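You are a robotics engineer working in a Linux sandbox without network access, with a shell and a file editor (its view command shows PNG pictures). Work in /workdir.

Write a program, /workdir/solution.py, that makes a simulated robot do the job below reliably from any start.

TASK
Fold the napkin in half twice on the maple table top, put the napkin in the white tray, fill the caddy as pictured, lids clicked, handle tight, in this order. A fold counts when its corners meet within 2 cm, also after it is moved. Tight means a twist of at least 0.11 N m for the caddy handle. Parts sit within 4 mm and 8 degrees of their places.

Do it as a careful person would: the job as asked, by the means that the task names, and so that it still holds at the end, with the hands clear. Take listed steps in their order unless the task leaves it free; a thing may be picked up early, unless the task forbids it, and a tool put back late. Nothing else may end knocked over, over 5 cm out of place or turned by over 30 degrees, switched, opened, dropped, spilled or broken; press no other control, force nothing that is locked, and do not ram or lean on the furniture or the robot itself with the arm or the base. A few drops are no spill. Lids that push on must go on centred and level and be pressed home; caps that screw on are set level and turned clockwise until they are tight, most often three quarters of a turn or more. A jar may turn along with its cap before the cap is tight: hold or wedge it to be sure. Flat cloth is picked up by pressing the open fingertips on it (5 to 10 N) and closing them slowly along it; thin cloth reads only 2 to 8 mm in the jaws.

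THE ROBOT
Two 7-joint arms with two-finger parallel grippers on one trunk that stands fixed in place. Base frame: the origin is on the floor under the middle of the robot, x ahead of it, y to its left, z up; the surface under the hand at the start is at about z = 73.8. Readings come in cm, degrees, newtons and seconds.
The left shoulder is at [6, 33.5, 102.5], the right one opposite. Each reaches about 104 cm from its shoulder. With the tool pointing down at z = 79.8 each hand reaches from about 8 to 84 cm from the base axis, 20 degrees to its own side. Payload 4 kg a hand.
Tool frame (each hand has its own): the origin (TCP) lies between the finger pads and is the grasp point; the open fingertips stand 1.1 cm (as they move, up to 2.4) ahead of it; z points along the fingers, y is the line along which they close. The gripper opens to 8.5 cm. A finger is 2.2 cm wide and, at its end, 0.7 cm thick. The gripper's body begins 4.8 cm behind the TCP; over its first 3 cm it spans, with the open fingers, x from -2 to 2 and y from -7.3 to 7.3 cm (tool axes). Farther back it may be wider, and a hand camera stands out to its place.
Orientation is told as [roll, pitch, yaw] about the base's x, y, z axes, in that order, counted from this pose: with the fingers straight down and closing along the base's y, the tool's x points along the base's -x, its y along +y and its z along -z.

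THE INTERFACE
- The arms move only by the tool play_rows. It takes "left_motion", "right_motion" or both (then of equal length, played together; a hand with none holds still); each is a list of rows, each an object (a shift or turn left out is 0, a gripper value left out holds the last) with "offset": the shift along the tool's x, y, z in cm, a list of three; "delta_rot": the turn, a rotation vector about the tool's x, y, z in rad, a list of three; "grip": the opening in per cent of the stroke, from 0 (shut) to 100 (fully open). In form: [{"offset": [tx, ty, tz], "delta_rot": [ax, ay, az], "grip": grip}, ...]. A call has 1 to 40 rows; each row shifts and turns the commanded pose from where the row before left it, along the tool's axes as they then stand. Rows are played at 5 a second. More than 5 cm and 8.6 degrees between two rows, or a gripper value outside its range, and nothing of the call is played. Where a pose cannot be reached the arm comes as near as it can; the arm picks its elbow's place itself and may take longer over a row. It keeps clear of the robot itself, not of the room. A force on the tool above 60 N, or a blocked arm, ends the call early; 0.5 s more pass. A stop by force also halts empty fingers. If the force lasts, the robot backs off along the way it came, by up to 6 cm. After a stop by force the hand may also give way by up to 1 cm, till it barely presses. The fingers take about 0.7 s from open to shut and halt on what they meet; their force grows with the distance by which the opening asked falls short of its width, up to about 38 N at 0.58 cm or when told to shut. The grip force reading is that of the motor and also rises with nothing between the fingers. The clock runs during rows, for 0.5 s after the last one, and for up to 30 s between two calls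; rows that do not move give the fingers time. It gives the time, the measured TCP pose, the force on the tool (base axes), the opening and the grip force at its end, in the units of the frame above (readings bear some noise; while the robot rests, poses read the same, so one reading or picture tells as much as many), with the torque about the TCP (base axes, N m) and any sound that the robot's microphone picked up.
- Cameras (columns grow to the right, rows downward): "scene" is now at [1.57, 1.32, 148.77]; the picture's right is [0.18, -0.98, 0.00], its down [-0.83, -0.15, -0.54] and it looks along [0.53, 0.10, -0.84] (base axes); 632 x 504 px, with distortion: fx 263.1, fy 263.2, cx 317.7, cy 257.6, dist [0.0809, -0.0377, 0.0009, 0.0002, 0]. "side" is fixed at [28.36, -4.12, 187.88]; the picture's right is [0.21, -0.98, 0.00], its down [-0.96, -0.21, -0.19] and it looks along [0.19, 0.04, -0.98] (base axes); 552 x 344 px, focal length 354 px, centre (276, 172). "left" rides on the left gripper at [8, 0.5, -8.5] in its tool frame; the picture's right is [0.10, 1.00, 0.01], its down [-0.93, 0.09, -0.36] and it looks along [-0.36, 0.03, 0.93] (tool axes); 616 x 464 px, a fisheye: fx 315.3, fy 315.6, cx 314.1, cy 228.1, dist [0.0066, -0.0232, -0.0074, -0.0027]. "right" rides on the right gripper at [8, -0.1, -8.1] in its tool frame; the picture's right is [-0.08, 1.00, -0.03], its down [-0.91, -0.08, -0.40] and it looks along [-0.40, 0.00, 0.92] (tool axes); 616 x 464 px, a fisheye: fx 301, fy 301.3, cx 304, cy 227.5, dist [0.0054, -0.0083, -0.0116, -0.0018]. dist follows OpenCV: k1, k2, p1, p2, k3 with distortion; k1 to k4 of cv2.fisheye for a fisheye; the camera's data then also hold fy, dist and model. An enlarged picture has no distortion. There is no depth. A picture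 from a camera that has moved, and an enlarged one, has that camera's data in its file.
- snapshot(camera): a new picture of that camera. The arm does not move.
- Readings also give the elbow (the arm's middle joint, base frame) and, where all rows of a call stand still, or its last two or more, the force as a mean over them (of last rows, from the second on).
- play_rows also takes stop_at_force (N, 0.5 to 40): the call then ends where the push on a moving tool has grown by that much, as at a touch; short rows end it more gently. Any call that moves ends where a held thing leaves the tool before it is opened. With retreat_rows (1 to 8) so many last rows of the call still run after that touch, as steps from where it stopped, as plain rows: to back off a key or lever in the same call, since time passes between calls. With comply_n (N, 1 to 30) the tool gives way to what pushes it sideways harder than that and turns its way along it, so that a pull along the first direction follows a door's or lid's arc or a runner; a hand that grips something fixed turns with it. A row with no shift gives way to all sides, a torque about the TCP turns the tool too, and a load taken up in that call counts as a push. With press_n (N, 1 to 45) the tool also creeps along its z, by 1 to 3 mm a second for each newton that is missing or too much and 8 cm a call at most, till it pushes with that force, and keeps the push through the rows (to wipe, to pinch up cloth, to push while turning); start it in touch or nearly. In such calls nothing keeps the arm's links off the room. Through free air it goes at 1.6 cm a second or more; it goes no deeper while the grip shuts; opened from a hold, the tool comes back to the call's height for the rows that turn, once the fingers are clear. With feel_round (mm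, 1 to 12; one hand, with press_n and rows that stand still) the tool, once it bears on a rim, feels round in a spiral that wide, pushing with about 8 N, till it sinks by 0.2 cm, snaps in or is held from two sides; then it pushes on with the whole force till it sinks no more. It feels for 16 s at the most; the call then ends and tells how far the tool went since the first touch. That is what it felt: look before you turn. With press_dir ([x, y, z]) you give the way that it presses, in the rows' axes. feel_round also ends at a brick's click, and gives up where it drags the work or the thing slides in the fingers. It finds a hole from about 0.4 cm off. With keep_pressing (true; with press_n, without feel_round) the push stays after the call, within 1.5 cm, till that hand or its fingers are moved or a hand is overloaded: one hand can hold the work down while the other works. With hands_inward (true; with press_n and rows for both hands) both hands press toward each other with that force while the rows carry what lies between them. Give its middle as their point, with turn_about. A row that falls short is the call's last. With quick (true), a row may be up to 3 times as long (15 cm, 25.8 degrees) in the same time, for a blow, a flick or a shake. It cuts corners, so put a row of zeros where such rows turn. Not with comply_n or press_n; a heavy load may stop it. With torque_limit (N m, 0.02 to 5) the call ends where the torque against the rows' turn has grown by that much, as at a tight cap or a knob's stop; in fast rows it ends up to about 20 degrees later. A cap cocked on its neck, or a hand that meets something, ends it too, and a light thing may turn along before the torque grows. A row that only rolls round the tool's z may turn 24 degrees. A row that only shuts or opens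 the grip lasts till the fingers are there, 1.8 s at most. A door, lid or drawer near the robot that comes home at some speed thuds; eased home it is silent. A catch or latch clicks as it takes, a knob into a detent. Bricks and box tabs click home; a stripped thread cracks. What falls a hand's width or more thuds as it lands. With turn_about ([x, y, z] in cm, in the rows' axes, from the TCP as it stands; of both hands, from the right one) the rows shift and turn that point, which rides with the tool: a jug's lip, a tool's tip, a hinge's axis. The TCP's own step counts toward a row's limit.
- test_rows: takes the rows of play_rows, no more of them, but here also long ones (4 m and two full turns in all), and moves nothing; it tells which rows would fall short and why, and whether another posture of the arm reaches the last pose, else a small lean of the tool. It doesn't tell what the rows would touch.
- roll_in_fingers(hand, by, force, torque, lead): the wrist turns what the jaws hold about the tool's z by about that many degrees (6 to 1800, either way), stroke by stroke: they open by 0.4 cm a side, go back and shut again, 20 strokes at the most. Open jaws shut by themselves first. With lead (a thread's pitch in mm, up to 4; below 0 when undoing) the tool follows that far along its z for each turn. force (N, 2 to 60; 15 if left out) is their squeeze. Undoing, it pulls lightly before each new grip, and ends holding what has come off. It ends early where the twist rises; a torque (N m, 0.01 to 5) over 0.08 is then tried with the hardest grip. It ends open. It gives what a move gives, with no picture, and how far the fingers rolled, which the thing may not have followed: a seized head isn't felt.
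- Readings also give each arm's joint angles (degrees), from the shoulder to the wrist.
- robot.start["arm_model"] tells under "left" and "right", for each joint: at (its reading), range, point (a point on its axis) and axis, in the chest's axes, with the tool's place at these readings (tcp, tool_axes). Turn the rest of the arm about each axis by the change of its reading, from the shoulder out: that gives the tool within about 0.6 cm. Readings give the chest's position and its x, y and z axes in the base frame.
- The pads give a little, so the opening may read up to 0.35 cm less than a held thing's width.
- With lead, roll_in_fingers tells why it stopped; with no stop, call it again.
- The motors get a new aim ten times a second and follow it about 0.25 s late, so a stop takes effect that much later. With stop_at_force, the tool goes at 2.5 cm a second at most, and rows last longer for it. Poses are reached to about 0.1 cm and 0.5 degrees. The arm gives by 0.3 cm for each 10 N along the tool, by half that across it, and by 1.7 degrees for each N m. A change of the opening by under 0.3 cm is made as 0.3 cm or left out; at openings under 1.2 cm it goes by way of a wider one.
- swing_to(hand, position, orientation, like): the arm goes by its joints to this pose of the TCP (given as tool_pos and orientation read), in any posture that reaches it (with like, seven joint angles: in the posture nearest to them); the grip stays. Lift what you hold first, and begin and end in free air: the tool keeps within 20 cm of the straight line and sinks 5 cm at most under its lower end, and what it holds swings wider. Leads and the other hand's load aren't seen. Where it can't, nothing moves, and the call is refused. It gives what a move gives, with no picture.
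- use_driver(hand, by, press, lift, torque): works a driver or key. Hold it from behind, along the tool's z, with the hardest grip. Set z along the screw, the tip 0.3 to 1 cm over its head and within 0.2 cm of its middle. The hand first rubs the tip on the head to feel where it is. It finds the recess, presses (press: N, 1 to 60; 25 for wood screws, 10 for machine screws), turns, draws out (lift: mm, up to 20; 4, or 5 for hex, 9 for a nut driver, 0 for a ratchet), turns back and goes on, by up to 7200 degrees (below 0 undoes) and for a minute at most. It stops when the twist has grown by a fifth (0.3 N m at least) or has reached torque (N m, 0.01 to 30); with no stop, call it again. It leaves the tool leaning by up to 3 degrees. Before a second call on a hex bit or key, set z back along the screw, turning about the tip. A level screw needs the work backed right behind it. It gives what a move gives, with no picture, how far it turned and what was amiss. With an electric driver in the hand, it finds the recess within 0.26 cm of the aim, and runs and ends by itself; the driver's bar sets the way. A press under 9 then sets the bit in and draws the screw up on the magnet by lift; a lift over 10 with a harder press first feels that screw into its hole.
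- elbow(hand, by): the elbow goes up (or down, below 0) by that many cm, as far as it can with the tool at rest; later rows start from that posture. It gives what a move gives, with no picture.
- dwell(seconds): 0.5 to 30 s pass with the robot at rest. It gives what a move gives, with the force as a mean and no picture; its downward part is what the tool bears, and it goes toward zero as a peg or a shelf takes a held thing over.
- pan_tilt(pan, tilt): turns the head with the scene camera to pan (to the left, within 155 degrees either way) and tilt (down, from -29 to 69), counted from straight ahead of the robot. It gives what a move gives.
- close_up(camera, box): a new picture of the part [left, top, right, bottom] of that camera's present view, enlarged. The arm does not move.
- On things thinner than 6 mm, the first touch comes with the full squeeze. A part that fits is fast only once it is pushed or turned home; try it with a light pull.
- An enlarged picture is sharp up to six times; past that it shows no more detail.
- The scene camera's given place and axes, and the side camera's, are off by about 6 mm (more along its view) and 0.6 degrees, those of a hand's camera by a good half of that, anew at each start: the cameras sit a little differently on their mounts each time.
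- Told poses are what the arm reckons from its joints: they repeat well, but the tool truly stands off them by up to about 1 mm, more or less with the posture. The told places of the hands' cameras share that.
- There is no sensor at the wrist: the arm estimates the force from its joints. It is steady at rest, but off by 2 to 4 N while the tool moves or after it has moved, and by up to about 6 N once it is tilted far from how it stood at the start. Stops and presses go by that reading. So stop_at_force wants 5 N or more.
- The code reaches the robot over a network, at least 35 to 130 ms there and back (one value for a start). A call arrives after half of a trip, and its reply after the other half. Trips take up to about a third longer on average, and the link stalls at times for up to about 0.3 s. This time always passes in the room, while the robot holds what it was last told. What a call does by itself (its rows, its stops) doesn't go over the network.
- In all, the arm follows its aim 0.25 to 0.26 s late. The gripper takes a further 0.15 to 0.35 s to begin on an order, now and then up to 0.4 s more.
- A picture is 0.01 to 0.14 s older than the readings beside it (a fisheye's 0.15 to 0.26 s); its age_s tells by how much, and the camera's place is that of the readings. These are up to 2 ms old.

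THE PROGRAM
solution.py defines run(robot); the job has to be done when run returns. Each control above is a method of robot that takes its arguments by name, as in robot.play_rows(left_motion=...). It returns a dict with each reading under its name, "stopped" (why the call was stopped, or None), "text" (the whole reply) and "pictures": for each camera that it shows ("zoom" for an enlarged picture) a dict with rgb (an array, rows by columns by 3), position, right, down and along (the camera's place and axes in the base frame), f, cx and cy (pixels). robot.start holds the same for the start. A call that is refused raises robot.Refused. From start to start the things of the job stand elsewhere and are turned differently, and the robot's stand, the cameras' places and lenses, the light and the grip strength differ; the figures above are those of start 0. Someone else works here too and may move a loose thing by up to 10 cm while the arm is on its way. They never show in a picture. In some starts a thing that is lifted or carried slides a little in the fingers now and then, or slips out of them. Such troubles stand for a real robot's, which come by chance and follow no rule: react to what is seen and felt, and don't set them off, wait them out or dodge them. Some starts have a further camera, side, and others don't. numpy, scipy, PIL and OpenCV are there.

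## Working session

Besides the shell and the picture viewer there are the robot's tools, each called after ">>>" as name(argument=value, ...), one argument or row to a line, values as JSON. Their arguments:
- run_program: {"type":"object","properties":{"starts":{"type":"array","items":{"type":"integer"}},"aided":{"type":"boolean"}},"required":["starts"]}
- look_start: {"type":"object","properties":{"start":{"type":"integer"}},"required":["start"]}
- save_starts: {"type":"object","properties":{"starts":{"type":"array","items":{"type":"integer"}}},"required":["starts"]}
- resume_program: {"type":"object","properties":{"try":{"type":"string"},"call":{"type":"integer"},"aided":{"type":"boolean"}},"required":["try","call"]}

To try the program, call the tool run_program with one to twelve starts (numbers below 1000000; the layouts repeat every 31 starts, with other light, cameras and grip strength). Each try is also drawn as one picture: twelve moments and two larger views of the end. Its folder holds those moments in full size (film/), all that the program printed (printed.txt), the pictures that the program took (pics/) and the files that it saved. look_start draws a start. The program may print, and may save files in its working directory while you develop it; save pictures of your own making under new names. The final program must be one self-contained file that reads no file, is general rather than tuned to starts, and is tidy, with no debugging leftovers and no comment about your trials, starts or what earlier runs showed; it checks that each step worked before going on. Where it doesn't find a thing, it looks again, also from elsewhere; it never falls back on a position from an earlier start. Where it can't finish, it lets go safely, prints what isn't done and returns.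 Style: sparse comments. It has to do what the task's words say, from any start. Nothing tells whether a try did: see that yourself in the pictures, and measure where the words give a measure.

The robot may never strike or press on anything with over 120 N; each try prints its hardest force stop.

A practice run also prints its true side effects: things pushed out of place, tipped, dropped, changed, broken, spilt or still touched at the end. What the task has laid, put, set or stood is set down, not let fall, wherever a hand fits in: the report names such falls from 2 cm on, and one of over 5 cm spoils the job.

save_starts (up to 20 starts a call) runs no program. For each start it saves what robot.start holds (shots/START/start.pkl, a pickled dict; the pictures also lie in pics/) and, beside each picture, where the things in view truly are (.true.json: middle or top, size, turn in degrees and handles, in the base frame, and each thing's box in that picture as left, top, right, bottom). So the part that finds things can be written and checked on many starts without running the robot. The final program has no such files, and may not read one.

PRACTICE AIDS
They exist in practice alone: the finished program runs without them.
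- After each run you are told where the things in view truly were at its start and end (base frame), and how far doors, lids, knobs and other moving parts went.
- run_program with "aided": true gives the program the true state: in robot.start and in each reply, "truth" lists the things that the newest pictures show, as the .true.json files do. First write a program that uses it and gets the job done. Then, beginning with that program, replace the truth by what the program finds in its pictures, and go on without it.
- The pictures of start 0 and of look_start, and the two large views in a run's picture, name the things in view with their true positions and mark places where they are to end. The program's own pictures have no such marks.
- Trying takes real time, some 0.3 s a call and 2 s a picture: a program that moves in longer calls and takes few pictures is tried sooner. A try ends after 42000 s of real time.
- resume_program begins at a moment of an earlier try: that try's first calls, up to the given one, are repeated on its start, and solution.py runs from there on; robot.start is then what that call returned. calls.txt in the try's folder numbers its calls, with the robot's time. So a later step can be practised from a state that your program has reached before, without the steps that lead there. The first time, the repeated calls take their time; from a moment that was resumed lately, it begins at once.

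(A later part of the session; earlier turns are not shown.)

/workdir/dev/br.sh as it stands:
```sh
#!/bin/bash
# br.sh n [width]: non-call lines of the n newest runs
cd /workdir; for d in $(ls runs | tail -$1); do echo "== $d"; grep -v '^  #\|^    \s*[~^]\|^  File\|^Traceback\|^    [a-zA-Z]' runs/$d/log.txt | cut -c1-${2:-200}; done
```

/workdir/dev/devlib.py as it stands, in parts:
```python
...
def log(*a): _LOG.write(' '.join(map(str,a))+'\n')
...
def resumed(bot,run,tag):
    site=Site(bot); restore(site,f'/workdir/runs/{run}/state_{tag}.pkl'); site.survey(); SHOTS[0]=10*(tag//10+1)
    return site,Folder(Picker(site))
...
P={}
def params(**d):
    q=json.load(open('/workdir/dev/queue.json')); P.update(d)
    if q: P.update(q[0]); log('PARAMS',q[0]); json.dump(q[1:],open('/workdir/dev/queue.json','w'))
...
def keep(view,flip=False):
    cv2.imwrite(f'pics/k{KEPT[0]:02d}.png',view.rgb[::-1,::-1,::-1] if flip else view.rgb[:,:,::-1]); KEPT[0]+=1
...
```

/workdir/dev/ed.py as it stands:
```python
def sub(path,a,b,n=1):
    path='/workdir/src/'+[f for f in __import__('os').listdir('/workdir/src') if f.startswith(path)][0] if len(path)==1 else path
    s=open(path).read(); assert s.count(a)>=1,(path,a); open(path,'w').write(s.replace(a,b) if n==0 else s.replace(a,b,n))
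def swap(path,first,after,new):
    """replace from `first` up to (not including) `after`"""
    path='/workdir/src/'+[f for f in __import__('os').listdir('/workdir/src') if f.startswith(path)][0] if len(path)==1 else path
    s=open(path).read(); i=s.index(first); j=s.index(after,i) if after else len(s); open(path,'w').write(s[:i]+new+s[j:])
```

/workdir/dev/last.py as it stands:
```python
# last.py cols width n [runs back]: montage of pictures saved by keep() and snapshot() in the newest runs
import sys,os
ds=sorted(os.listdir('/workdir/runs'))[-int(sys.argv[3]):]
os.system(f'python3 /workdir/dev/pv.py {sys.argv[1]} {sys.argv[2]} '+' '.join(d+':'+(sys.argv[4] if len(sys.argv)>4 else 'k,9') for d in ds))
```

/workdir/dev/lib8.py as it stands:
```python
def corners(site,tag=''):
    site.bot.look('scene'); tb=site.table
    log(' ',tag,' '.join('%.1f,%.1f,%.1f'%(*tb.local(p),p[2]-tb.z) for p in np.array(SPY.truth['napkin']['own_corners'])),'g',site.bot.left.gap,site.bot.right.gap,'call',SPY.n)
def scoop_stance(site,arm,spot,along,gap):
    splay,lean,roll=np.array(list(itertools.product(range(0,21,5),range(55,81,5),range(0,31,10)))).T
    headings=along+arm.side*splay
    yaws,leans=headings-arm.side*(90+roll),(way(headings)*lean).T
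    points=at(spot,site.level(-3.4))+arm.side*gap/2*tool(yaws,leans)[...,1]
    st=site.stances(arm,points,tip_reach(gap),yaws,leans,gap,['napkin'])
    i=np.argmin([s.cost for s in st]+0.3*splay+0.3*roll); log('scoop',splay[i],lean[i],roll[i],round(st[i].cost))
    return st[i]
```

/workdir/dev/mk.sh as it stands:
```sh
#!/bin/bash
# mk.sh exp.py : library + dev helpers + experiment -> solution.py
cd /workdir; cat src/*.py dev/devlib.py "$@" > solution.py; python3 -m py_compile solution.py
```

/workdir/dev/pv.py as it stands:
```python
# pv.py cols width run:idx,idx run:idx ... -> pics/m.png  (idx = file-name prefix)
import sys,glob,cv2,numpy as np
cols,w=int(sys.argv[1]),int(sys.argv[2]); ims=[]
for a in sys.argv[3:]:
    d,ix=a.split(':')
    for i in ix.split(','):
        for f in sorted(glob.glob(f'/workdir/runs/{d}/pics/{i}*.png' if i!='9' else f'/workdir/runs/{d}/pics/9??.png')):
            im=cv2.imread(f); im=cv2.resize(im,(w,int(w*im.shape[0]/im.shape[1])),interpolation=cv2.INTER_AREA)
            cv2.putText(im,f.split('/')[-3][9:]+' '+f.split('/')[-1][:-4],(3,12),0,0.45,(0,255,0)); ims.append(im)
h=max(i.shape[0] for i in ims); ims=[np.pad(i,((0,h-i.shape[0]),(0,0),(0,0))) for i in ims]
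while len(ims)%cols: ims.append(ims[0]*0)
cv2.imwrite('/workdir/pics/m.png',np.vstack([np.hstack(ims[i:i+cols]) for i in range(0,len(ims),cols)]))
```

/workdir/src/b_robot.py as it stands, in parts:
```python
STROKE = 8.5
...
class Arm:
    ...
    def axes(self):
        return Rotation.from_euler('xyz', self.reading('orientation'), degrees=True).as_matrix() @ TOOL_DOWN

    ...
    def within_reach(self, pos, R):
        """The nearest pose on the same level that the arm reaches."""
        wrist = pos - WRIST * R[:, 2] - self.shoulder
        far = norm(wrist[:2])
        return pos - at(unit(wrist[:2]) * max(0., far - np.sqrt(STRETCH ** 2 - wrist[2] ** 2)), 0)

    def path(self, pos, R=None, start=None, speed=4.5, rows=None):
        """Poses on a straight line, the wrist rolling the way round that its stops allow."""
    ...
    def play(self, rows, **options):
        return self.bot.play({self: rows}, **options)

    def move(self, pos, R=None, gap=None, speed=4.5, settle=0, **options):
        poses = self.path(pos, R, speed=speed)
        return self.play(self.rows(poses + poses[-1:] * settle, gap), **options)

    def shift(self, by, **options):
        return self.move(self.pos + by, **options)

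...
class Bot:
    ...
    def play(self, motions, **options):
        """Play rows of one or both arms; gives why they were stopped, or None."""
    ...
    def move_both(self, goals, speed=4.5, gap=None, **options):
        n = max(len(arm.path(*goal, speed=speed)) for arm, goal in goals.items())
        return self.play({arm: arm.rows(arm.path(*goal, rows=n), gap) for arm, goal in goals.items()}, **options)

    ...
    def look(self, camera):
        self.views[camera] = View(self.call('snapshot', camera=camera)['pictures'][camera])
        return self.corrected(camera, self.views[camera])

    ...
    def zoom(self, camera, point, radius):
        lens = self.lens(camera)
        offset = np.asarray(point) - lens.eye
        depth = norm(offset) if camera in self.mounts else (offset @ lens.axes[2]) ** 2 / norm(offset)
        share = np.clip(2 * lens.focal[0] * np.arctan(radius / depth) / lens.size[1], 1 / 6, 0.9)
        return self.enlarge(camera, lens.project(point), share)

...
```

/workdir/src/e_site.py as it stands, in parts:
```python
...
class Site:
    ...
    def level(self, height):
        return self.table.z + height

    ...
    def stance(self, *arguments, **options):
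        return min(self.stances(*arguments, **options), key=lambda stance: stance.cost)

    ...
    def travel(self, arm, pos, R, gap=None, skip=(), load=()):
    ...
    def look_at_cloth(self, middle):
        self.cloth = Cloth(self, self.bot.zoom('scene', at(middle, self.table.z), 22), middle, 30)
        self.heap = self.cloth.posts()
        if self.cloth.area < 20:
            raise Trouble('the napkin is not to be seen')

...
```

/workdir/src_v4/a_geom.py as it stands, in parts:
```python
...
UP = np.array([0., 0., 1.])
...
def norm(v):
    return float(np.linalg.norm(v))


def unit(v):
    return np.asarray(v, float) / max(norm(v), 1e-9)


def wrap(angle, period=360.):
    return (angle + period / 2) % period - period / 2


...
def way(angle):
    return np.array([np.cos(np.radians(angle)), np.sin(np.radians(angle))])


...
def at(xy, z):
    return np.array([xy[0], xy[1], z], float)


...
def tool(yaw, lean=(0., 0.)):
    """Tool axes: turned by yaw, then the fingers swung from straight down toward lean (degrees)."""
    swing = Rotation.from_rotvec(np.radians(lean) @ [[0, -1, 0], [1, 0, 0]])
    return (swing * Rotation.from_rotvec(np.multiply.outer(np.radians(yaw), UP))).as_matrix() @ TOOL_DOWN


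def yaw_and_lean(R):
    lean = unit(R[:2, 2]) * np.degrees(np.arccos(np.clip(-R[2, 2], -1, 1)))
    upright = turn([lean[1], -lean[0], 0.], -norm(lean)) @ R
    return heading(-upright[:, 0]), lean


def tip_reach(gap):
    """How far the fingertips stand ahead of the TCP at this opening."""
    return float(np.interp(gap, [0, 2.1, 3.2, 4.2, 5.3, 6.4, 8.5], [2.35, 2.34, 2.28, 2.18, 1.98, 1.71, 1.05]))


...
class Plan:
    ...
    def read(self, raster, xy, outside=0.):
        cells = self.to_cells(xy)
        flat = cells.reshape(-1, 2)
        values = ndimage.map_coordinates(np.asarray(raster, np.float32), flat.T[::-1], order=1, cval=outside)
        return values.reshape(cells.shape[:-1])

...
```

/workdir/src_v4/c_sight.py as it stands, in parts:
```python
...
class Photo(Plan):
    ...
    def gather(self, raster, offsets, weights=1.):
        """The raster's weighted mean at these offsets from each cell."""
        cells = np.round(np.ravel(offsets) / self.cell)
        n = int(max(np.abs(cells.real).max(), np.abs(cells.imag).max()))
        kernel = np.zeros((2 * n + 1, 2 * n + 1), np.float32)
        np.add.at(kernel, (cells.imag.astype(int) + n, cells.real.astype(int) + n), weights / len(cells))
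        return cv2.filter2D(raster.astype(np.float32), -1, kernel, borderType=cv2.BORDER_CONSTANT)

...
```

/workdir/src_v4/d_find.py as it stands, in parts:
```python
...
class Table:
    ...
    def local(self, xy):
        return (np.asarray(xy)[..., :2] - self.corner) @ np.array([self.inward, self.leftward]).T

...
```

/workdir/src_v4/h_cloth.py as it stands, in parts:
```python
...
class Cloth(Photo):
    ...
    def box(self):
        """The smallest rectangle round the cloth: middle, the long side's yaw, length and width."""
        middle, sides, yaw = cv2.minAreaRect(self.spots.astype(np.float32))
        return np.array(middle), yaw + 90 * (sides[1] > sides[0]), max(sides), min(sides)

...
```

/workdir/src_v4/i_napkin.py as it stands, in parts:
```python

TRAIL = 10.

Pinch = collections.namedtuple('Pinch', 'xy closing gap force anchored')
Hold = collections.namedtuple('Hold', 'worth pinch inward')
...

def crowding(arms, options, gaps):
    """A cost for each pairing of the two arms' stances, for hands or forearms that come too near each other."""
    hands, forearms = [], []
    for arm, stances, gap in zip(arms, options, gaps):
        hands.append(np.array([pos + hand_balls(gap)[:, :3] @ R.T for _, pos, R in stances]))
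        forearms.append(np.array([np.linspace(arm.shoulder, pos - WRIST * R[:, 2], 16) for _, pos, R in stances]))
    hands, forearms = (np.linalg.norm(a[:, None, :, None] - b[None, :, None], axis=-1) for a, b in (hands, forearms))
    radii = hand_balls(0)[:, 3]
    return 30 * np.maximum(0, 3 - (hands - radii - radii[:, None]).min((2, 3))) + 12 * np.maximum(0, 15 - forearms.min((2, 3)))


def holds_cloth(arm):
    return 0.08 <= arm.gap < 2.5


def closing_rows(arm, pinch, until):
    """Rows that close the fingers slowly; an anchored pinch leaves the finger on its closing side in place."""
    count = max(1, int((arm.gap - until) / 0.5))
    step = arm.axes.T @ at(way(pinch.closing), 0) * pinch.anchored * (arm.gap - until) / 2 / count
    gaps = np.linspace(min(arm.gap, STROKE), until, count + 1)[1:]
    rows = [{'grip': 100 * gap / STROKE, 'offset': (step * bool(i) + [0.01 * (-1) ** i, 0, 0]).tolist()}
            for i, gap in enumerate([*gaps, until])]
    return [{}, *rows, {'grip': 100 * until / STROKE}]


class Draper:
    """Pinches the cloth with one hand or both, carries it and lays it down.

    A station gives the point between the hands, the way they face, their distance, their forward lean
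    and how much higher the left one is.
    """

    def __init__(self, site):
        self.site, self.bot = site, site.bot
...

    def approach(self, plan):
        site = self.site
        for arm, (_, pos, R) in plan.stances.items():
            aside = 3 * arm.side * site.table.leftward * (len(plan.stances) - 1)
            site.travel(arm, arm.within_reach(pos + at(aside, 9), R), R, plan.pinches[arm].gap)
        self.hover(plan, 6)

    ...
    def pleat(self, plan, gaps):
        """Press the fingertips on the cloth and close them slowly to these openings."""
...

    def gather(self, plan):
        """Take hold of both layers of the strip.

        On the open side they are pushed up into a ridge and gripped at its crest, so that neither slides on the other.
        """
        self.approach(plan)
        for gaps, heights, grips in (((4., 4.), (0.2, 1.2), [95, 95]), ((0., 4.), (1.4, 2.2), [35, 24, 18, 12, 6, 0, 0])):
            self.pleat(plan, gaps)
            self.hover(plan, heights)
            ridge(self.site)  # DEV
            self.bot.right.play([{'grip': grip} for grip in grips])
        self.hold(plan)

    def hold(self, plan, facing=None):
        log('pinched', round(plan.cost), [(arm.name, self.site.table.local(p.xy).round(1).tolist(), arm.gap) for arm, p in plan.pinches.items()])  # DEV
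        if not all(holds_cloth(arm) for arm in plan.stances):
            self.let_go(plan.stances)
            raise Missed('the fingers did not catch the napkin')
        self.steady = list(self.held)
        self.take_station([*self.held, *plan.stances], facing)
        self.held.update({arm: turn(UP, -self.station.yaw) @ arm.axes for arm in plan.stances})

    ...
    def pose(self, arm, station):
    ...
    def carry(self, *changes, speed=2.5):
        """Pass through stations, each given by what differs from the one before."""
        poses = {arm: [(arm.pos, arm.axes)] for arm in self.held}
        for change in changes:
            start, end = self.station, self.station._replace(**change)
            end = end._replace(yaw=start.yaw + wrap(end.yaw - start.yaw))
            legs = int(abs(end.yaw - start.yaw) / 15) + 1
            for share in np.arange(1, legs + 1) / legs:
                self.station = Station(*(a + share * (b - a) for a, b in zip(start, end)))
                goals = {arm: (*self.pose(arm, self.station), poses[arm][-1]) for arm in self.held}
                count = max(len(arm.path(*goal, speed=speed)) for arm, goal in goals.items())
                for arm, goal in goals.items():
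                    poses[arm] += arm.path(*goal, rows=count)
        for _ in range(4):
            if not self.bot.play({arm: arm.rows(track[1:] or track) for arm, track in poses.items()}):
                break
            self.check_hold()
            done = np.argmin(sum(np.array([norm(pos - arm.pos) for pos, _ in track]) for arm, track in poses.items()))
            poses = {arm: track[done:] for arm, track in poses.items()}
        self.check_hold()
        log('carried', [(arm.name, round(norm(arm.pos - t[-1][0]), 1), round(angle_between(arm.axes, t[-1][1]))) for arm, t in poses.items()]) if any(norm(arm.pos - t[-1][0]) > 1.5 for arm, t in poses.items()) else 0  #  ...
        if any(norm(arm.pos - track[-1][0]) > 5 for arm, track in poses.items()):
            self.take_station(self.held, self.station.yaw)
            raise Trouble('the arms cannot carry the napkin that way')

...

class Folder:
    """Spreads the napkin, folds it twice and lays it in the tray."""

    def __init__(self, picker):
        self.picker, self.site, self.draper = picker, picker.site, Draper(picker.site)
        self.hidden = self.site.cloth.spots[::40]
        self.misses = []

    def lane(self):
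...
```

View /workdir/pics/m.png

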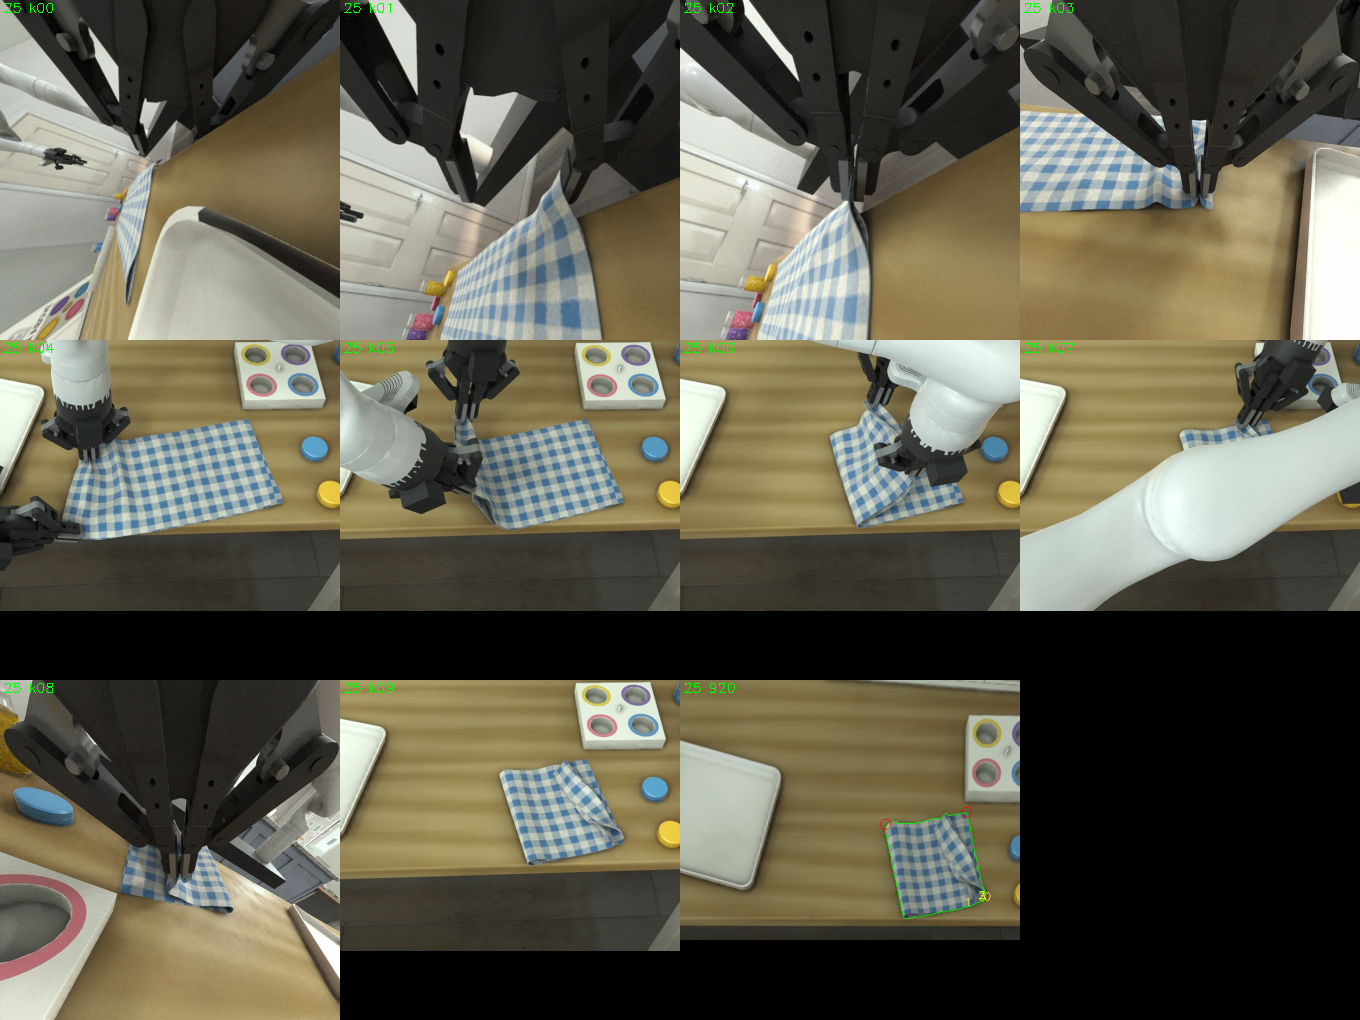

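```bash
cd /workdir && grep '#1[5-8][0-9] play' runs/063_start25/log.txt | sed 's/F\[[^]]*\]//g' | cut -c1-230
```

```text
  #158 play_rows  r5.7 t267.3 L [38.39, 14.49, 74.51] [59.9, 0.2, -167.7]  g6.07 j[-60, 95, -59, 133, -64, -12, 89] 
  #160 play_rows {'stop_at_force': 10} r4.1 t270.3 L [39.63, 8.55, 74.43] [59.9, 0.2, -167.7]  g6.07 j[-53, 107, -70, 132, -55, -28, 79] 
  #162 play_rows  r6.3 t272.1 L [39.25, 8.64, 77.96] [60.3, -0.4, -168.2]  g6.07 j[-52, 102, -74, 134, -59, -28, 77] 
  #165 play_rows  r11.6 t275.2 L [38.92, 10.59, 75.64] [60.0, 0.4, -167.8]  g0.2 j[-56, 103, -69, 134, -58, -25, 82] 
  #168 play_rows  r5.8 t276.5 L [39.59, 10.56, 76.36] [60.0, 0.4, -167.8]  g0.2 j[-55, 101, -70, 133, -60, -24, 82] 
  #169 play_rows  r19.7 t280.7 R [53.0, 9.87, 85.13] [0.1, -0.1, -168.1]  g4.69 j[38, 55, -10, 56, 9, 70, -35] 
  #170 play_rows  r4.3 t281.7 R [52.87, 9.98, 82.4] [0.2, -0.1, -168.1]  g4.69 j[38, 57, -10, 57, 9, 67, -36] 
  #171 play_rows  r6.9 t283.0 R [52.72, 10.08, 76.98] [0.0, 0.0, -167.6]  g4.69 j[38, 60, -10, 60, 10, 60, -36] 
  #172 play_rows {'press_n': 10} r23.2 t286.9 R [53.23, 8.13, 76.88] [-0.6, 0.3, -167.4]  g0.35 j[36, 59, -10, 64, 10, 58, -34] 
  #176 play_rows  r18.9 t290.1 L [40.77, 2.92, 87.65] [30.1, 9.5, -165.4]  g0.2 j[-18, 66, -93, 127, -84, -58, 50] R [54.75, 2.37, 85.15] [-10.0, -10.2, -167.1]  g0.35 j[22, 56, -17, 57, 1, 75, -22] 
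  #179 play_rows  r17.4 t293.2 L [43.52, -11.61, 87.8] [0.1, 15.1, -167.6]  g0.2 j[26, 64, -75, 78, -104, -88, 68] R [57.38, -8.05, 85.38] [-20.8, -14.7, -164.9]  g0.35 j[6, 58, -22, 58, -4, 79, -6] 
  #182 play_rows  r15.8 t295.9 L [45.04, -18.65, 80.44] [-23.2, 14.7, -170.7]  g0.2 j[61, 85, -60, 6, -100, -110, 106] R [58.43, -13.26, 79.1] [-28.8, -14.2, -164.5]  g0.35 j[-4, 64, -24, 61, -7, 73, 4] 
  #186 play_rows  r5.6 t297.5 L [45.01, -18.66, 80.41] [-23.2, 14.6, -170.8]  g3.41 j[61, 85, -60, 6, -100, -110, 106] R [58.46, -13.25, 79.1] [-28.8, -14.2, -164.5]  g3.43 j[-4, 64, -24, 61, -7, 74, 4] 
  #188 play_rows  r1.6 t298.3 L [44.96, -18.77, 80.54] [-23.2, 14.6, -170.8]  g3.41 j[62, 86, -60, 4, -100, -111, 107] R [58.65, -14.11, 79.32] [-28.8, -14.2, -164.6]  g3.43 j[-4, 64, -24, 61, -6, 74, 5] 
  #189 play_rows  r1.5 t299.6 L [44.92, -18.58, 84.53] [-23.0, 14.6, -171.2]  g3.41 j[62, 83, -59, 2, -99, -113, 110] R [58.65, -14.08, 85.32] [-28.7, -14.2, -164.6]  g3.43 j[-4, 59, -24, 59, -7, 80, 3] 
```

```bash
cd /workdir && python3 - <<'E'
exec(open('dev/ed.py').read())
swap('i','    def gather(self, plan):','    def hold(self, plan','')
swap('i','    def approach(self, plan):','    def hold(self, plan','''    def pleat(self, plan):
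        """Press the fingertips on the cloth and close them slowly."""
        site = self.site
        for arm, (_, pos, R) in plan.stances.items():
            aside = 3 * arm.side * site.table.leftward * (len(plan.stances) - 1)
            site.travel(arm, arm.within_reach(pos + at(aside, 9), R), R, plan.pinches[arm].gap)
        for height in (6, 0.5):
            self.bot.move_both({arm: (pos + height * UP, R) for arm, (_, pos, R) in plan.stances.items()}, speed=1.5)
        force = max(pinch.force for pinch in plan.pinches.values())
        for _ in range(5):
            if not self.bot.play({arm: closing_rows(arm, pinch) for arm, pinch in plan.pinches.items()}, press_n=force):
                break

    def pinch(self, plan, facing=None):
        self.pleat(plan)
        self.hold(plan, facing)

''')
swap('i','def closing_rows','class Draper','''def closing_rows(arm, pinch):
    """Rows that close the fingers slowly; an anchored pinch leaves the finger on its closing side in place."""
    count = max(1, int(arm.gap / 0.5))
    step = arm.axes.T @ at(way(pinch.closing), 0) * pinch.anchored * arm.gap / 2 / count
    gaps = np.linspace(min(arm.gap, STROKE), 0, count + 1)[1:]
    rows = [{'grip': 100 * gap / STROKE, 'offset': (step * bool(i) + [0.01 * (-1) ** i, 0, 0]).tolist()}
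            for i, gap in enumerate([*gaps, 0.])]
    return [{}, *rows, {'grip': 0}]


def extend(tracks, goals, speed):
    """Add equally many poses to each arm's track, up to its goal."""
    count = max(len(arm.path(*goal, tracks[arm][-1], speed)) for arm, goal in goals.items())
    for arm, goal in goals.items():
        tracks[arm] += arm.path(*goal, tracks[arm][-1], rows=count)


''')
sub('i','''                goals = {arm: (*self.pose(arm, self.station), poses[arm][-1]) for arm in self.held}
                count = max(len(arm.path(*goal, speed=speed)) for arm, goal in goals.items())
                for arm, goal in goals.items():
                    poses[arm] += arm.path(*goal, rows=count)
        for _ in range(4):''','''                extend(poses, {arm: self.pose(arm, self.station) for arm in self.held}, speed)
        self.follow(poses)

    def follow(self, poses):
        for _ in range(4):''')
sub('i','class Folder:','''class Turner:
    """Turns one end of the once folded napkin over onto the other.

    That end's two corners hang over the table's edge, where the scooping arm takes both by their faces.
    """

    def __init__(self, draper, arm):
        self.draper, self.site, self.bot, self.arm = draper, draper.site, draper.bot, arm
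        self.along = self.site.table.yaw - arm.side * (90 - SKEW)

    across = property(lambda self: self.along + 90 * self.arm.side)

    def scoop_stance(self, crease_end):
        """The pose that has the lower finger beneath the overhanging corners."""
        arm, table = self.arm, self.site.table
        start = crease_end + BITE * way(self.along)
        spot = start - way(self.across) * (table.local(start)[0] + 1.8) / (way(self.across) @ table.inward)
        splay, lean, roll = np.array(list(itertools.product(range(0, 21, 5), range(55, 81, 5), range(0, 31, 10)))).T
        headings = self.along + arm.side * splay
        yaws, leans = headings - arm.side * (90 + roll), (way(headings) * lean).T
        points = at(spot, table.z - 3.4) + arm.side * SCOOP_GAP / 2 * tool(yaws, leans)[..., 1]
        stances = self.site.stances(arm, points, tip_reach(SCOOP_GAP), yaws, leans, SCOOP_GAP, ['napkin'])
        return min((stance._replace(cost=stance.cost + 0.3 * turned) for stance, turned in zip(stances, splay + roll)),
                   key=lambda stance: stance.cost)

    def scoop(self, crease_end):
        arm, site = self.arm, self.site
        _, pos, R = self.scoop_stance(crease_end)
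        site.travel(arm, pos - at(6 * unit(R[:2, 2]), 0), R, SCOOP_GAP)
        arm.move(pos, R, speed=1, stop_at_force=10)
        arm.move(pos + at(-0.3 * site.table.inward, 3.5), R, speed=0.7)
        gaps = np.linspace(SCOOP_GAP, 0, 9)
        poses = [(arm.pos - R @ [0, arm.side * (SCOOP_GAP - gap) / 2, tip_reach(gap) - tip_reach(SCOOP_GAP)], R) for gap in gaps]
        arm.play(arm.rows(poses + [(poses[-1][0] + at(0.4 * k * site.table.inward, 0.4 * k), R) for k in range(3)], [*gaps[1:], 0, 0, 0, 0]))

    def arc(self, goals):
        """Both hands' tracks over the top to these places of their fingertips."""
        site, arms = self.site, self.bot.arms
        tracks = {arm: [(arm.pos, arm.axes)] for arm in arms}
        tweaks = np.array(list(itertools.product(range(-15, 16, 5), repeat=2)))
        for share in np.arange(1, 13) / 12:
            options, efforts = [], []
            for arm in arms:
                chord, (ahead, up) = goals[arm] - arm.tip[:2], way(180 - 180 * share)
                tip = at(arm.tip[:2] + chord * (1 + ahead) / 2, site.level(P['low'] + 0.42 * norm(chord) * up))
                yaw, lean = yaw_and_lean(arm.axes)
                yaw += min(1, 2 * share) * wrap(self.across - yaw, 180)
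                lean += share * (-P['back'] * way(self.along) + 15 * (arm is self.arm) * way(self.across) - lean)
                leans = yaw_and_lean(tracks[arm][-1][1])[1] + tweaks
                options.append(site.stances(arm, tip, tip_reach(0), np.full(len(leans), yaw), leans, 3 * share, ['napkin']))
                efforts.append([s.cost for s in options[-1]] + np.linalg.norm(leans - lean, axis=1) - 0.6 * np.linalg.norm(leans, axis=1))
            costs = np.add.outer(*efforts) + crowding(arms, options, (0, 0))
            best = np.unravel_index(costs.argmin(), costs.shape)
            extend(tracks, {arm: stances[i][1:] for arm, stances, i in zip(arms, options, best)}, 1.8)
        log('arc', round(costs.min()), [(way(self.along + np.array([0, 90 * self.arm.side])).T @ yaw_and_lean(t[-1][1])[1]).round() for t in tracks.values()])  # DEV
        return tracks


class Folder:''')
sub('i','TRAIL = 10.\n','TRAIL = 10.\nSKEW, BITE, SCOOP_GAP = 9., 2.3, 6.\n')
E
cat > dev/t9.py <<'E'
@guarded
def run(bot):
    params(pin=1.75,pin_in=1.4,back=25,end_l=2.7,end_r=3.6,low=1.0,force=10,sweep=4,sweep_l=3,pgap=4.7)
    site,F=resumed(bot,'062_start25',10); tb=site.table; L,R=bot.arms; D=F.draper; A,B=L,R; T=Turner(D,A)
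    def see(r=13): keep(bot.zoom('scene',at(tb.spot(9,35),tb.z),r))
    middle,yaw,length,width=site.cloth.box(); T.along+=wrap(yaw-T.along,180); al,ac=way(T.along),way(T.across)
    far=middle-(length/2-0.3)*al+(width/2-0.6)*ac
    T.scoop(far); inside=(A.tip[:2]-0.8*tb.inward-far)@ac+15.6; corners(site,'shut')
    plan=D.plan({B:Pinch(far+P['pin']*al-P['pin_in']*ac,T.along,P['pgap'],P['force'],True)},far+28*al)
    D.pleat(plan); corners(site,'pinched'); keep(bot.zoom(B.name,B.tip,7),True)
    if not holds_cloth(B): return
    site.look_at_cloth(middle); sp=site.cloth.spots
    near,back=sp[np.argmax(sp@(al-ac))],sp[np.argmax(sp@(al+ac))]; log('target',tb.local(near),tb.local(back),inside)
    D.held={A:0,B:0}
    tr=T.arc({A:near-P['end_l']*al+inside*ac,B:back-P['end_r']*al-(P['pin_in']+0.3)*ac})
    D.follow(tr); corners(site,'down'); keep(bot.zoom(B.name,B.tip,9),True)
    B.play([{'grip':30},{}]); B.shift(at(P['sweep']*al,0),speed=1); corners(site,'R off'); keep(bot.zoom(B.name,B.tip,9),True)
    B.shift(8*UP); A.play([{'grip':15},{}]); corners(site,'open')
    A.move(A.within_reach(A.pos+at(P['sweep_l']*al,1.),A.axes),speed=0.7); corners(site,'L off'); keep(bot.zoom(A.name,A.tip,9),True)
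    A.move(A.within_reach(A.pos+8*UP,A.axes))
    F.look(); see()
E
dev/mk.sh dev/lib8.py dev/t9.py; echo '[{},{"pin":3.6,"end_r":5.0,"sweep":8,"low":0.8}]' > dev/queue.json
```

```text
(no output)
```

>>> resume_program(
  try="062_start25",
  call=149,
  aided=true,
)

```text
start 25: the program ran to its end; ended at 312 s after 47 calls; force stops 0; side effects: none; picture: runs/064_start25/film.png
truly, at the start (base frame, cm): napkin middle [69.4, 0.8, 76.4], its own corners [[61.2, 11.2, 76.5], [64.7, 2.5, 74.4], [81.5, -6.9, 74.4], [66.6, 1.4, 74.6]], 24% lying open; maple table top top [74.7, 38.1, 74.3], turned -88.0 degrees; tray top [57.7, 28.6, 74.7], turned -103.0 degrees; sprinkle caddy middle [69.8, -22.6, 76.1], turned -88.0 degrees; pink sprinkle shaker middle [58.1, -33.7, 77.3], turned 103.0 degrees; blue sprinkle shaker middle [74.8, -35.1, 77.3], turned -36.0 degrees; yellow sprinkle shaker middle [56.5, -19.1, 77.3], turned 103.0 degrees; purple sprinkle shaker middle [63.5, -42.0, 77.3], turned -84.0 degrees; pink shaker lid middle [54.5, -39.3, 75.0], turned 60.0 degrees; blue shaker lid middle [49.3, -6.8, 75.0], turned 97.0 degrees; yellow shaker lid middle [46.8, -27.5, 75.0], turned 123.0 degrees; purple shaker lid middle [46.4, -13.9, 75.0], turned 161.0 degrees; caddy handle middle [88.5, -41.1, 75.7], turned -16.0 degrees; white tray middle [57.7, 28.6, 75.3], turned -103.0 degrees; white pack middle [56.5, 47.1, 75.3], turned -110.0 degrees
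truly, at the end (base frame, cm): napkin middle [52.3, -14.7, 74.6], its own corners [[45.1, -21.2, 74.4], [44.4, -22.3, 75.5], [44.5, -23.4, 74.4], [45.3, -20.6, 74.5]], 27% lying open; maple table top top [74.7, 38.1, 74.3], turned -88.0 degrees; tray top [57.7, 28.6, 74.7], turned -103.0 degrees; sprinkle caddy middle [69.8, -22.6, 76.1], turned -88.0 degrees; pink sprinkle shaker middle [58.1, -33.7, 77.3], turned 103.0 degrees; blue sprinkle shaker middle [74.8, -35.1, 77.3], turned -36.0 degrees; yellow sprinkle shaker middle [50.1, -33.6, 77.3], turned 93.0 degrees; purple sprinkle shaker middle [63.5, -42.0, 77.3], turned -84.0 degrees; pink shaker lid middle [54.5, -39.3, 75.0], turned 60.0 degrees; blue shaker lid middle [54.8, -26.4, 75.0], turned 127.0 degrees; yellow shaker lid middle [46.8, -27.5, 75.0], turned 123.0 degrees; purple shaker lid middle [67.2, -35.0, 75.0], turned 171.0 degrees; caddy handle middle [88.5, -41.1, 75.7], turned -16.0 degrees; pink pack middle [52.1, 58.1, 75.3], turned -86.0 degrees; white pack middle [56.5, 47.1, 75.3], turned -110.0 degrees; pink pretzel box left front ear middle [49.0, 71.9, 74.4], turned to -0.0 degrees (shut 90.0, open 0.0)
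truly, parts that move: pink pretzel box left front ear turns from 90 (shut) to 0 (open) degrees: -0 at the start, -0 to -0 on the way, -0 at the end
```

```bash
cd /workdir; dev/br.sh 1; python3 dev/last.py 3 400 1
```

```text
== 064_start25
PARAMS {}
  shut 2.3,25.8,0.4 -2.2,57.2,2.0 -2.0,57.9,2.4 2.3,26.8,0.5 g 0.2 3.19 call 162
  pinched 2.5,26.3,0.4 -2.3,57.2,2.0 -2.0,57.9,2.4 2.6,27.2,0.5 g 0.2 1.17 call 167
target [ 2.62 26.32] [18.18 28.84] 0.6591499160734209
arc 35 [array([ 7., 12.]), array([-26.,   1.])]
  down 2.9,25.8,-0.0 1.6,29.1,3.2 2.2,29.3,3.8 2.7,26.6,0.1 g 0.2 1.17 call 171
  R off 2.6,25.7,-0.0 1.6,29.2,3.1 2.2,29.3,3.7 2.6,26.6,0.1 g 0.2 2.68 call 175
  open 2.5,25.7,0.1 2.5,29.9,3.9 2.8,29.2,4.4 2.6,26.5,0.2 g 1.32 2.55 call 179
  L off 2.6,25.6,0.3 3.3,26.1,4.3 4.0,25.9,4.8 2.7,26.2,0.4 g 1.32 2.55 call 181
NAP 20 call 193 0.27 2.5,25.6,0.1 1.8,24.5,1.2 1.8,23.4,0.1 2.7,26.2,0.2 near [0.6 1.6 1.6 0.6] spread 2.9 box 17.6 17.1
```

View /workdir/pics/m.png

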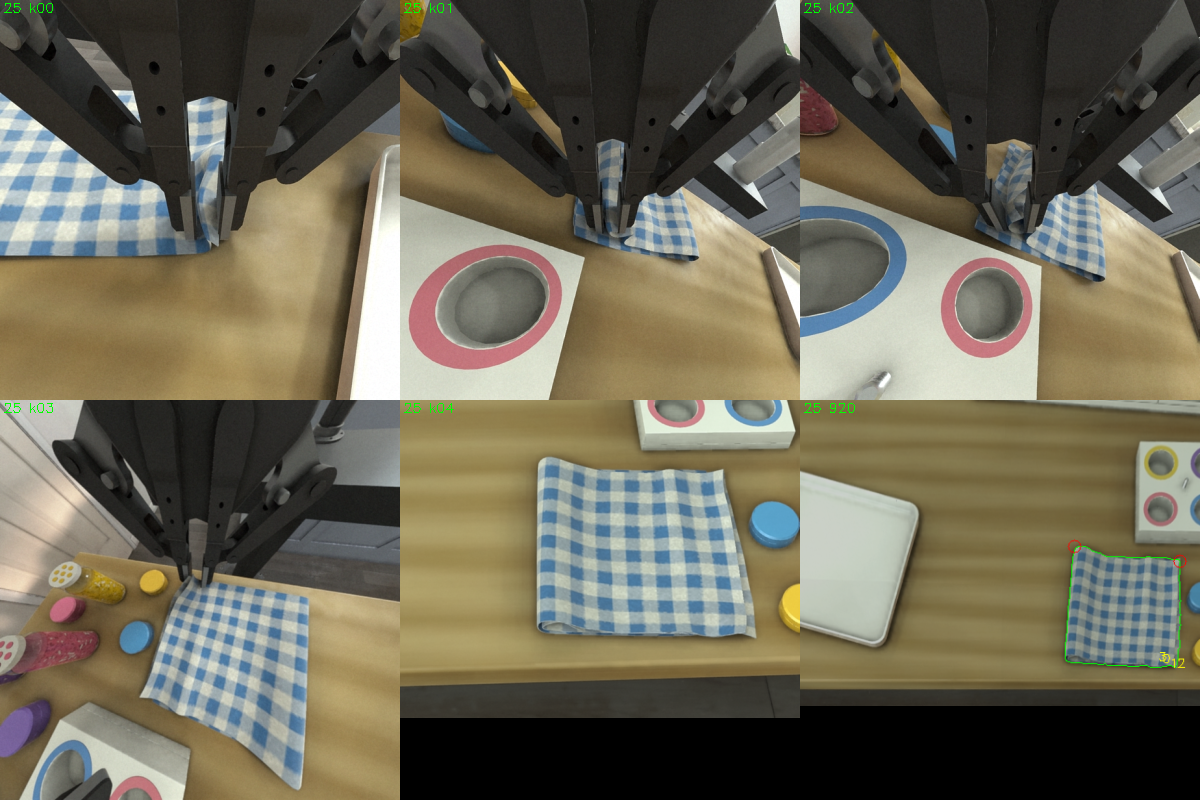

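```bash
cd /workdir
python3 - <<'E'
import cv2,numpy as np
a=cv2.imread('runs/064_start25/pics/k00.png'); b=cv2.imread('runs/064_start25/pics/k01.png'); h,w=a.shape[:2]
c=lambda i:cv2.resize(i[int(h*.3):int(h*.75),int(w*.28):int(w*.73)],(450,450))
cv2.imwrite('pics/m.png',np.hstack([c(a),c(b)]))
E
grep 'press_n' runs/064_start25/log.txt | cut -c1-300
```

```text
  #166 play_rows {'press_n': 10} r10.7 t284.9 R [52.99, 9.99, 76.87] [-0.5, 0.5, -168.0] F[-1.5, 3.0, 10.5] g1.17 j[38, 60, -10, 61, 10, 59, -36] 
```

View /workdir/pics/m.png

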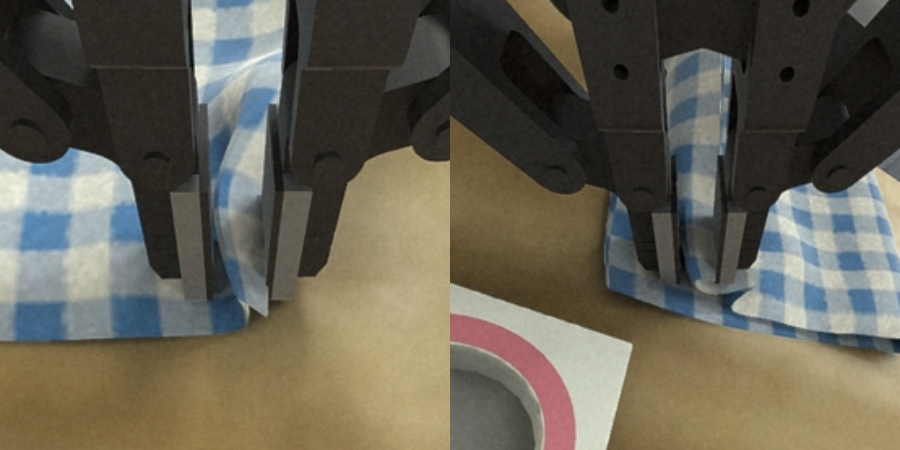

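```bash
cd /workdir && python3 - <<'E'
exec(open('dev/ed.py').read())
sub('i','def crowding(arms, options, gaps):','def crowding(arms, options, gaps, apart=15):')
sub('i','15 - forearms.min','apart - forearms.min')
sub('i','crowding(arms, options, (0, 0))','crowding(arms, options, (0, 0), 0)')
sub('i','''        return tracks


class Folder''','''        return tracks

    def release(self):
        """Draw the fingers off the cloth's end, which then falls forward."""
        self.draper.held = {}
        self.bot.play({arm: [{'grip': 15 + 12 * arm.gap}] for arm in self.bot.arms})
        self.bot.play({arm: arm.rows(arm.path(arm.within_reach(arm.pos - 4 * arm.axes[:, 2], arm.axes), rows=6), np.linspace(2, 5, 6))
                       for arm in self.bot.arms})


class Folder''')
s=open('dev/t9.py').read()
s=s[:s.index("    B.play([{'grip':30}")]+'''    T.release(); corners(site,'off'); keep(bot.zoom(A.name,A.tip,9),True)
    F.look(); see()
'''
s=s.replace('low=1.0','low=1.5').replace('pin_in=1.4','pin_in=0.9').replace('end_l=2.7,end_r=3.6','end_l=3.1,end_r=4.0')
open('dev/t9.py','w').write(s)
E
dev/mk.sh dev/lib8.py dev/t9.py; echo '[]' > dev/queue.json
```

```text
(no output)
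```

>>> resume_program(
  try="062_start25",
  call=149,
  aided=true,
)

```text
start 25: the program ran to its end; ended at 307 s after 40 calls; force stops 0; side effects: none; picture: runs/065_start25/film.png
truly, at the start (base frame, cm): napkin middle [69.4, 0.8, 76.4], its own corners [[61.2, 11.2, 76.5], [64.7, 2.5, 74.4], [81.5, -6.9, 74.4], [66.6, 1.4, 74.6]], 24% lying open; maple table top top [74.7, 38.1, 74.3], turned -88.0 degrees; tray top [57.7, 28.6, 74.7], turned -103.0 degrees; sprinkle caddy middle [69.8, -22.6, 76.1], turned -88.0 degrees; pink sprinkle shaker middle [58.1, -33.7, 77.3], turned 103.0 degrees; blue sprinkle shaker middle [74.8, -35.1, 77.3], turned -36.0 degrees; yellow sprinkle shaker middle [56.5, -19.1, 77.3], turned 103.0 degrees; purple sprinkle shaker middle [63.5, -42.0, 77.3], turned -84.0 degrees; pink shaker lid middle [54.5, -39.3, 75.0], turned 60.0 degrees; blue shaker lid middle [49.3, -6.8, 75.0], turned 97.0 degrees; yellow shaker lid middle [46.8, -27.5, 75.0], turned 123.0 degrees; purple shaker lid middle [46.4, -13.9, 75.0], turned 161.0 degrees; caddy handle middle [88.5, -41.1, 75.7], turned -16.0 degrees; white tray middle [57.7, 28.6, 75.3], turned -103.0 degrees; white pack middle [56.5, 47.1, 75.3], turned -110.0 degrees
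truly, at the end (base frame, cm): napkin middle [51.0, -12.3, 74.7], its own corners [[45.1, -20.6, 74.4], [45.2, -21.1, 75.6], [46.3, -22.5, 74.5], [45.0, -19.6, 74.5]], 26% lying open; maple table top top [74.7, 38.1, 74.3], turned -88.0 degrees; tray top [57.7, 28.6, 74.7], turned -103.0 degrees; sprinkle caddy middle [69.8, -22.6, 76.1], turned -88.0 degrees; pink sprinkle shaker middle [58.1, -33.7, 77.3], turned 103.0 degrees; blue sprinkle shaker middle [74.8, -35.1, 77.3], turned -36.0 degrees; yellow sprinkle shaker middle [50.1, -33.6, 77.3], turned 93.0 degrees; purple sprinkle shaker middle [63.5, -42.0, 77.3], turned -84.0 degrees; pink shaker lid middle [54.5, -39.3, 75.0], turned 60.0 degrees; blue shaker lid middle [54.8, -26.4, 75.0], turned 127.0 degrees; yellow shaker lid middle [46.8, -27.5, 75.0], turned 123.0 degrees; purple shaker lid middle [67.2, -35.0, 75.0], turned 171.0 degrees; caddy handle middle [88.5, -41.1, 75.7], turned -16.0 degrees; pink pack middle [52.1, 58.1, 75.3], turned -86.0 degrees; white pack middle [56.5, 47.1, 75.3], turned -110.0 degrees; pink pretzel box left front ear middle [49.0, 71.9, 74.4], turned to -0.0 degrees (shut 90.0, open 0.0)
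truly, parts that move: pink pretzel box left front ear turns from 90 (shut) to 0 (open) degrees: -0 at the start, -0 to -0 on the way, -0 at the end
```

```bash
cd /workdir; dev/br.sh 1; python3 dev/last.py 4 330 1 k
```

```text
== 065_start25
  shut 2.3,25.8,0.4 -2.3,57.2,2.0 -2.0,57.9,2.4 2.3,26.8,0.5 g 0.2 3.19 call 162
  pinched 2.5,26.3,0.4 -2.3,57.2,2.0 -1.6,57.9,2.3 2.6,27.2,0.5 g 0.2 0.35 call 167
target [ 2.62 26.32] [18.18 28.84] 0.6411901575005601
arc 21 [array([-21.,  27.]), array([-27.,  -4.])]
  down 2.5,26.2,0.1 1.8,28.6,3.3 2.6,28.6,3.6 2.5,27.2,0.2 g 0.2 0.35 call 171
  off 2.5,26.2,0.1 2.6,25.7,1.3 3.6,24.2,0.2 2.5,27.2,0.2 g 5.04 4.95 call 175
NAP 20 call 186 0.26 2.5,26.2,0.1 2.6,25.7,1.3 3.6,24.2,0.2 2.5,27.2,0.2 near [1.  1.3 2.1 1. ] spread 3.2 box 17.7 17.3
```

View /workdir/pics/m.png

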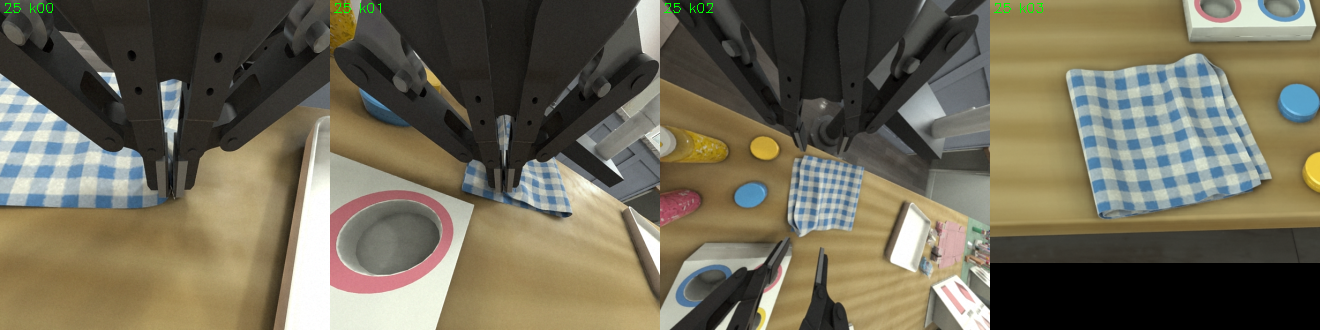

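```bash
cd /workdir && python3 - <<'E'
exec(open('dev/ed.py').read())
sub('i','''                chord, (ahead, up) = goals[arm] - arm.tip[:2], way(180 - 180 * share)
                tip = at(arm.tip[:2] + chord * (1 + ahead) / 2, site.level(P['low'] + 0.42 * norm(chord) * up))
''','''                tip = at(arm.tip[:2] + share * (goals[arm] - arm.tip[:2]), site.level(height))
''')
sub('i','''        for share in np.arange(1, 13) / 12:
''','''        for share, height in ARC:
''')
sub('i','SKEW, BITE, SCOOP_GAP = 9., 2.3, 6.\n','''SKEW, BITE, SCOOP_GAP = 9., 2.3, 6.
ARC = [(0.04, 3.5), (0.12, 6.5), (0.22, 9), (0.33, 10.5), (0.45, 10.5), (0.56, 8.5), (0.66, 6.2), (0.76, 4), (0.87, 2), (1, 1.4)]
''')
s=open('dev/t9.py').read()
s=s.replace('end_l=3.1,end_r=4.0','end_l=3.2,end_r=3.8')
open('dev/t9.py','w').write(s)
E
dev/mk.sh dev/lib8.py dev/t9.py; echo '[]' > dev/queue.json
```

```text
(no output)
```

>>> resume_program(
  try="062_start25",
  call=149,
  aided=true,
)

```text
start 25: the program ran to its end; ended at 305 s after 40 calls; force stops 0; side effects: none; picture: runs/066_start25/film.png
truly, at the start (base frame, cm): napkin middle [69.4, 0.8, 76.4], its own corners [[61.2, 11.2, 76.5], [64.7, 2.5, 74.4], [81.5, -6.9, 74.4], [66.6, 1.4, 74.6]], 24% lying open; maple table top top [74.7, 38.1, 74.3], turned -88.0 degrees; tray top [57.7, 28.6, 74.7], turned -103.0 degrees; sprinkle caddy middle [69.8, -22.6, 76.1], turned -88.0 degrees; pink sprinkle shaker middle [58.1, -33.7, 77.3], turned 103.0 degrees; blue sprinkle shaker middle [74.8, -35.1, 77.3], turned -36.0 degrees; yellow sprinkle shaker middle [56.5, -19.1, 77.3], turned 103.0 degrees; purple sprinkle shaker middle [63.5, -42.0, 77.3], turned -84.0 degrees; pink shaker lid middle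 [54.5, -39.3, 75.0], turned 60.0 degrees; blue shaker lid middle [49.3, -6.8, 75.0], turned 97.0 degrees; yellow shaker lid middle [46.8, -27.5, 75.0], turned 123.0 degrees; purple shaker lid middle [46.4, -13.9, 75.0], turned 161.0 degrees; caddy handle middle [88.5, -41.1, 75.7], turned -16.0 degrees; white tray middle [57.7, 28.6, 75.3], turned -103.0 degrees; white pack middle [56.5, 47.1, 75.3], turned -110.0 degrees
truly, at the end (base frame, cm): napkin middle [51.1, -12.5, 74.7], its own corners [[46.0, -22.5, 74.4], [44.6, -19.8, 75.6], [45.1, -20.7, 74.6], [45.9, -21.6, 74.5]], 27% lying open; maple table top top [74.7, 38.1, 74.3], turned -88.0 degrees; tray top [57.7, 28.6, 74.7], turned -103.0 degrees; sprinkle caddy middle [69.8, -22.6, 76.1], turned -88.0 degrees; pink sprinkle shaker middle [58.1, -33.7, 77.3], turned 103.0 degrees; blue sprinkle shaker middle [74.8, -35.1, 77.3], turned -36.0 degrees; yellow sprinkle shaker middle [50.1, -33.6, 77.3], turned 93.0 degrees; purple sprinkle shaker middle [63.5, -42.0, 77.3], turned -84.0 degrees; pink shaker lid middle [54.5, -39.3, 75.0], turned 60.0 degrees; blue shaker lid middle [54.8, -26.4, 75.0], turned 127.0 degrees; yellow shaker lid middle [46.8, -27.5, 75.0], turned 123.0 degrees; purple shaker lid middle [67.2, -35.0, 75.0], turned 171.0 degrees; caddy handle middle [88.5, -41.1, 75.7], turned -16.0 degrees; pink pack middle [52.1, 58.1, 75.3], turned -86.0 degrees; white pack middle [56.5, 47.1, 75.3], turned -110.0 degrees; pink pretzel box left front ear middle [49.0, 71.9, 74.4], turned to -0.0 degrees (shut 90.0, open 0.0)
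truly, parts that move: pink pretzel box left front ear turns from 90 (shut) to 0 (open) degrees: -0 at the start, -0 to -0 on the way, -0 at the end
```

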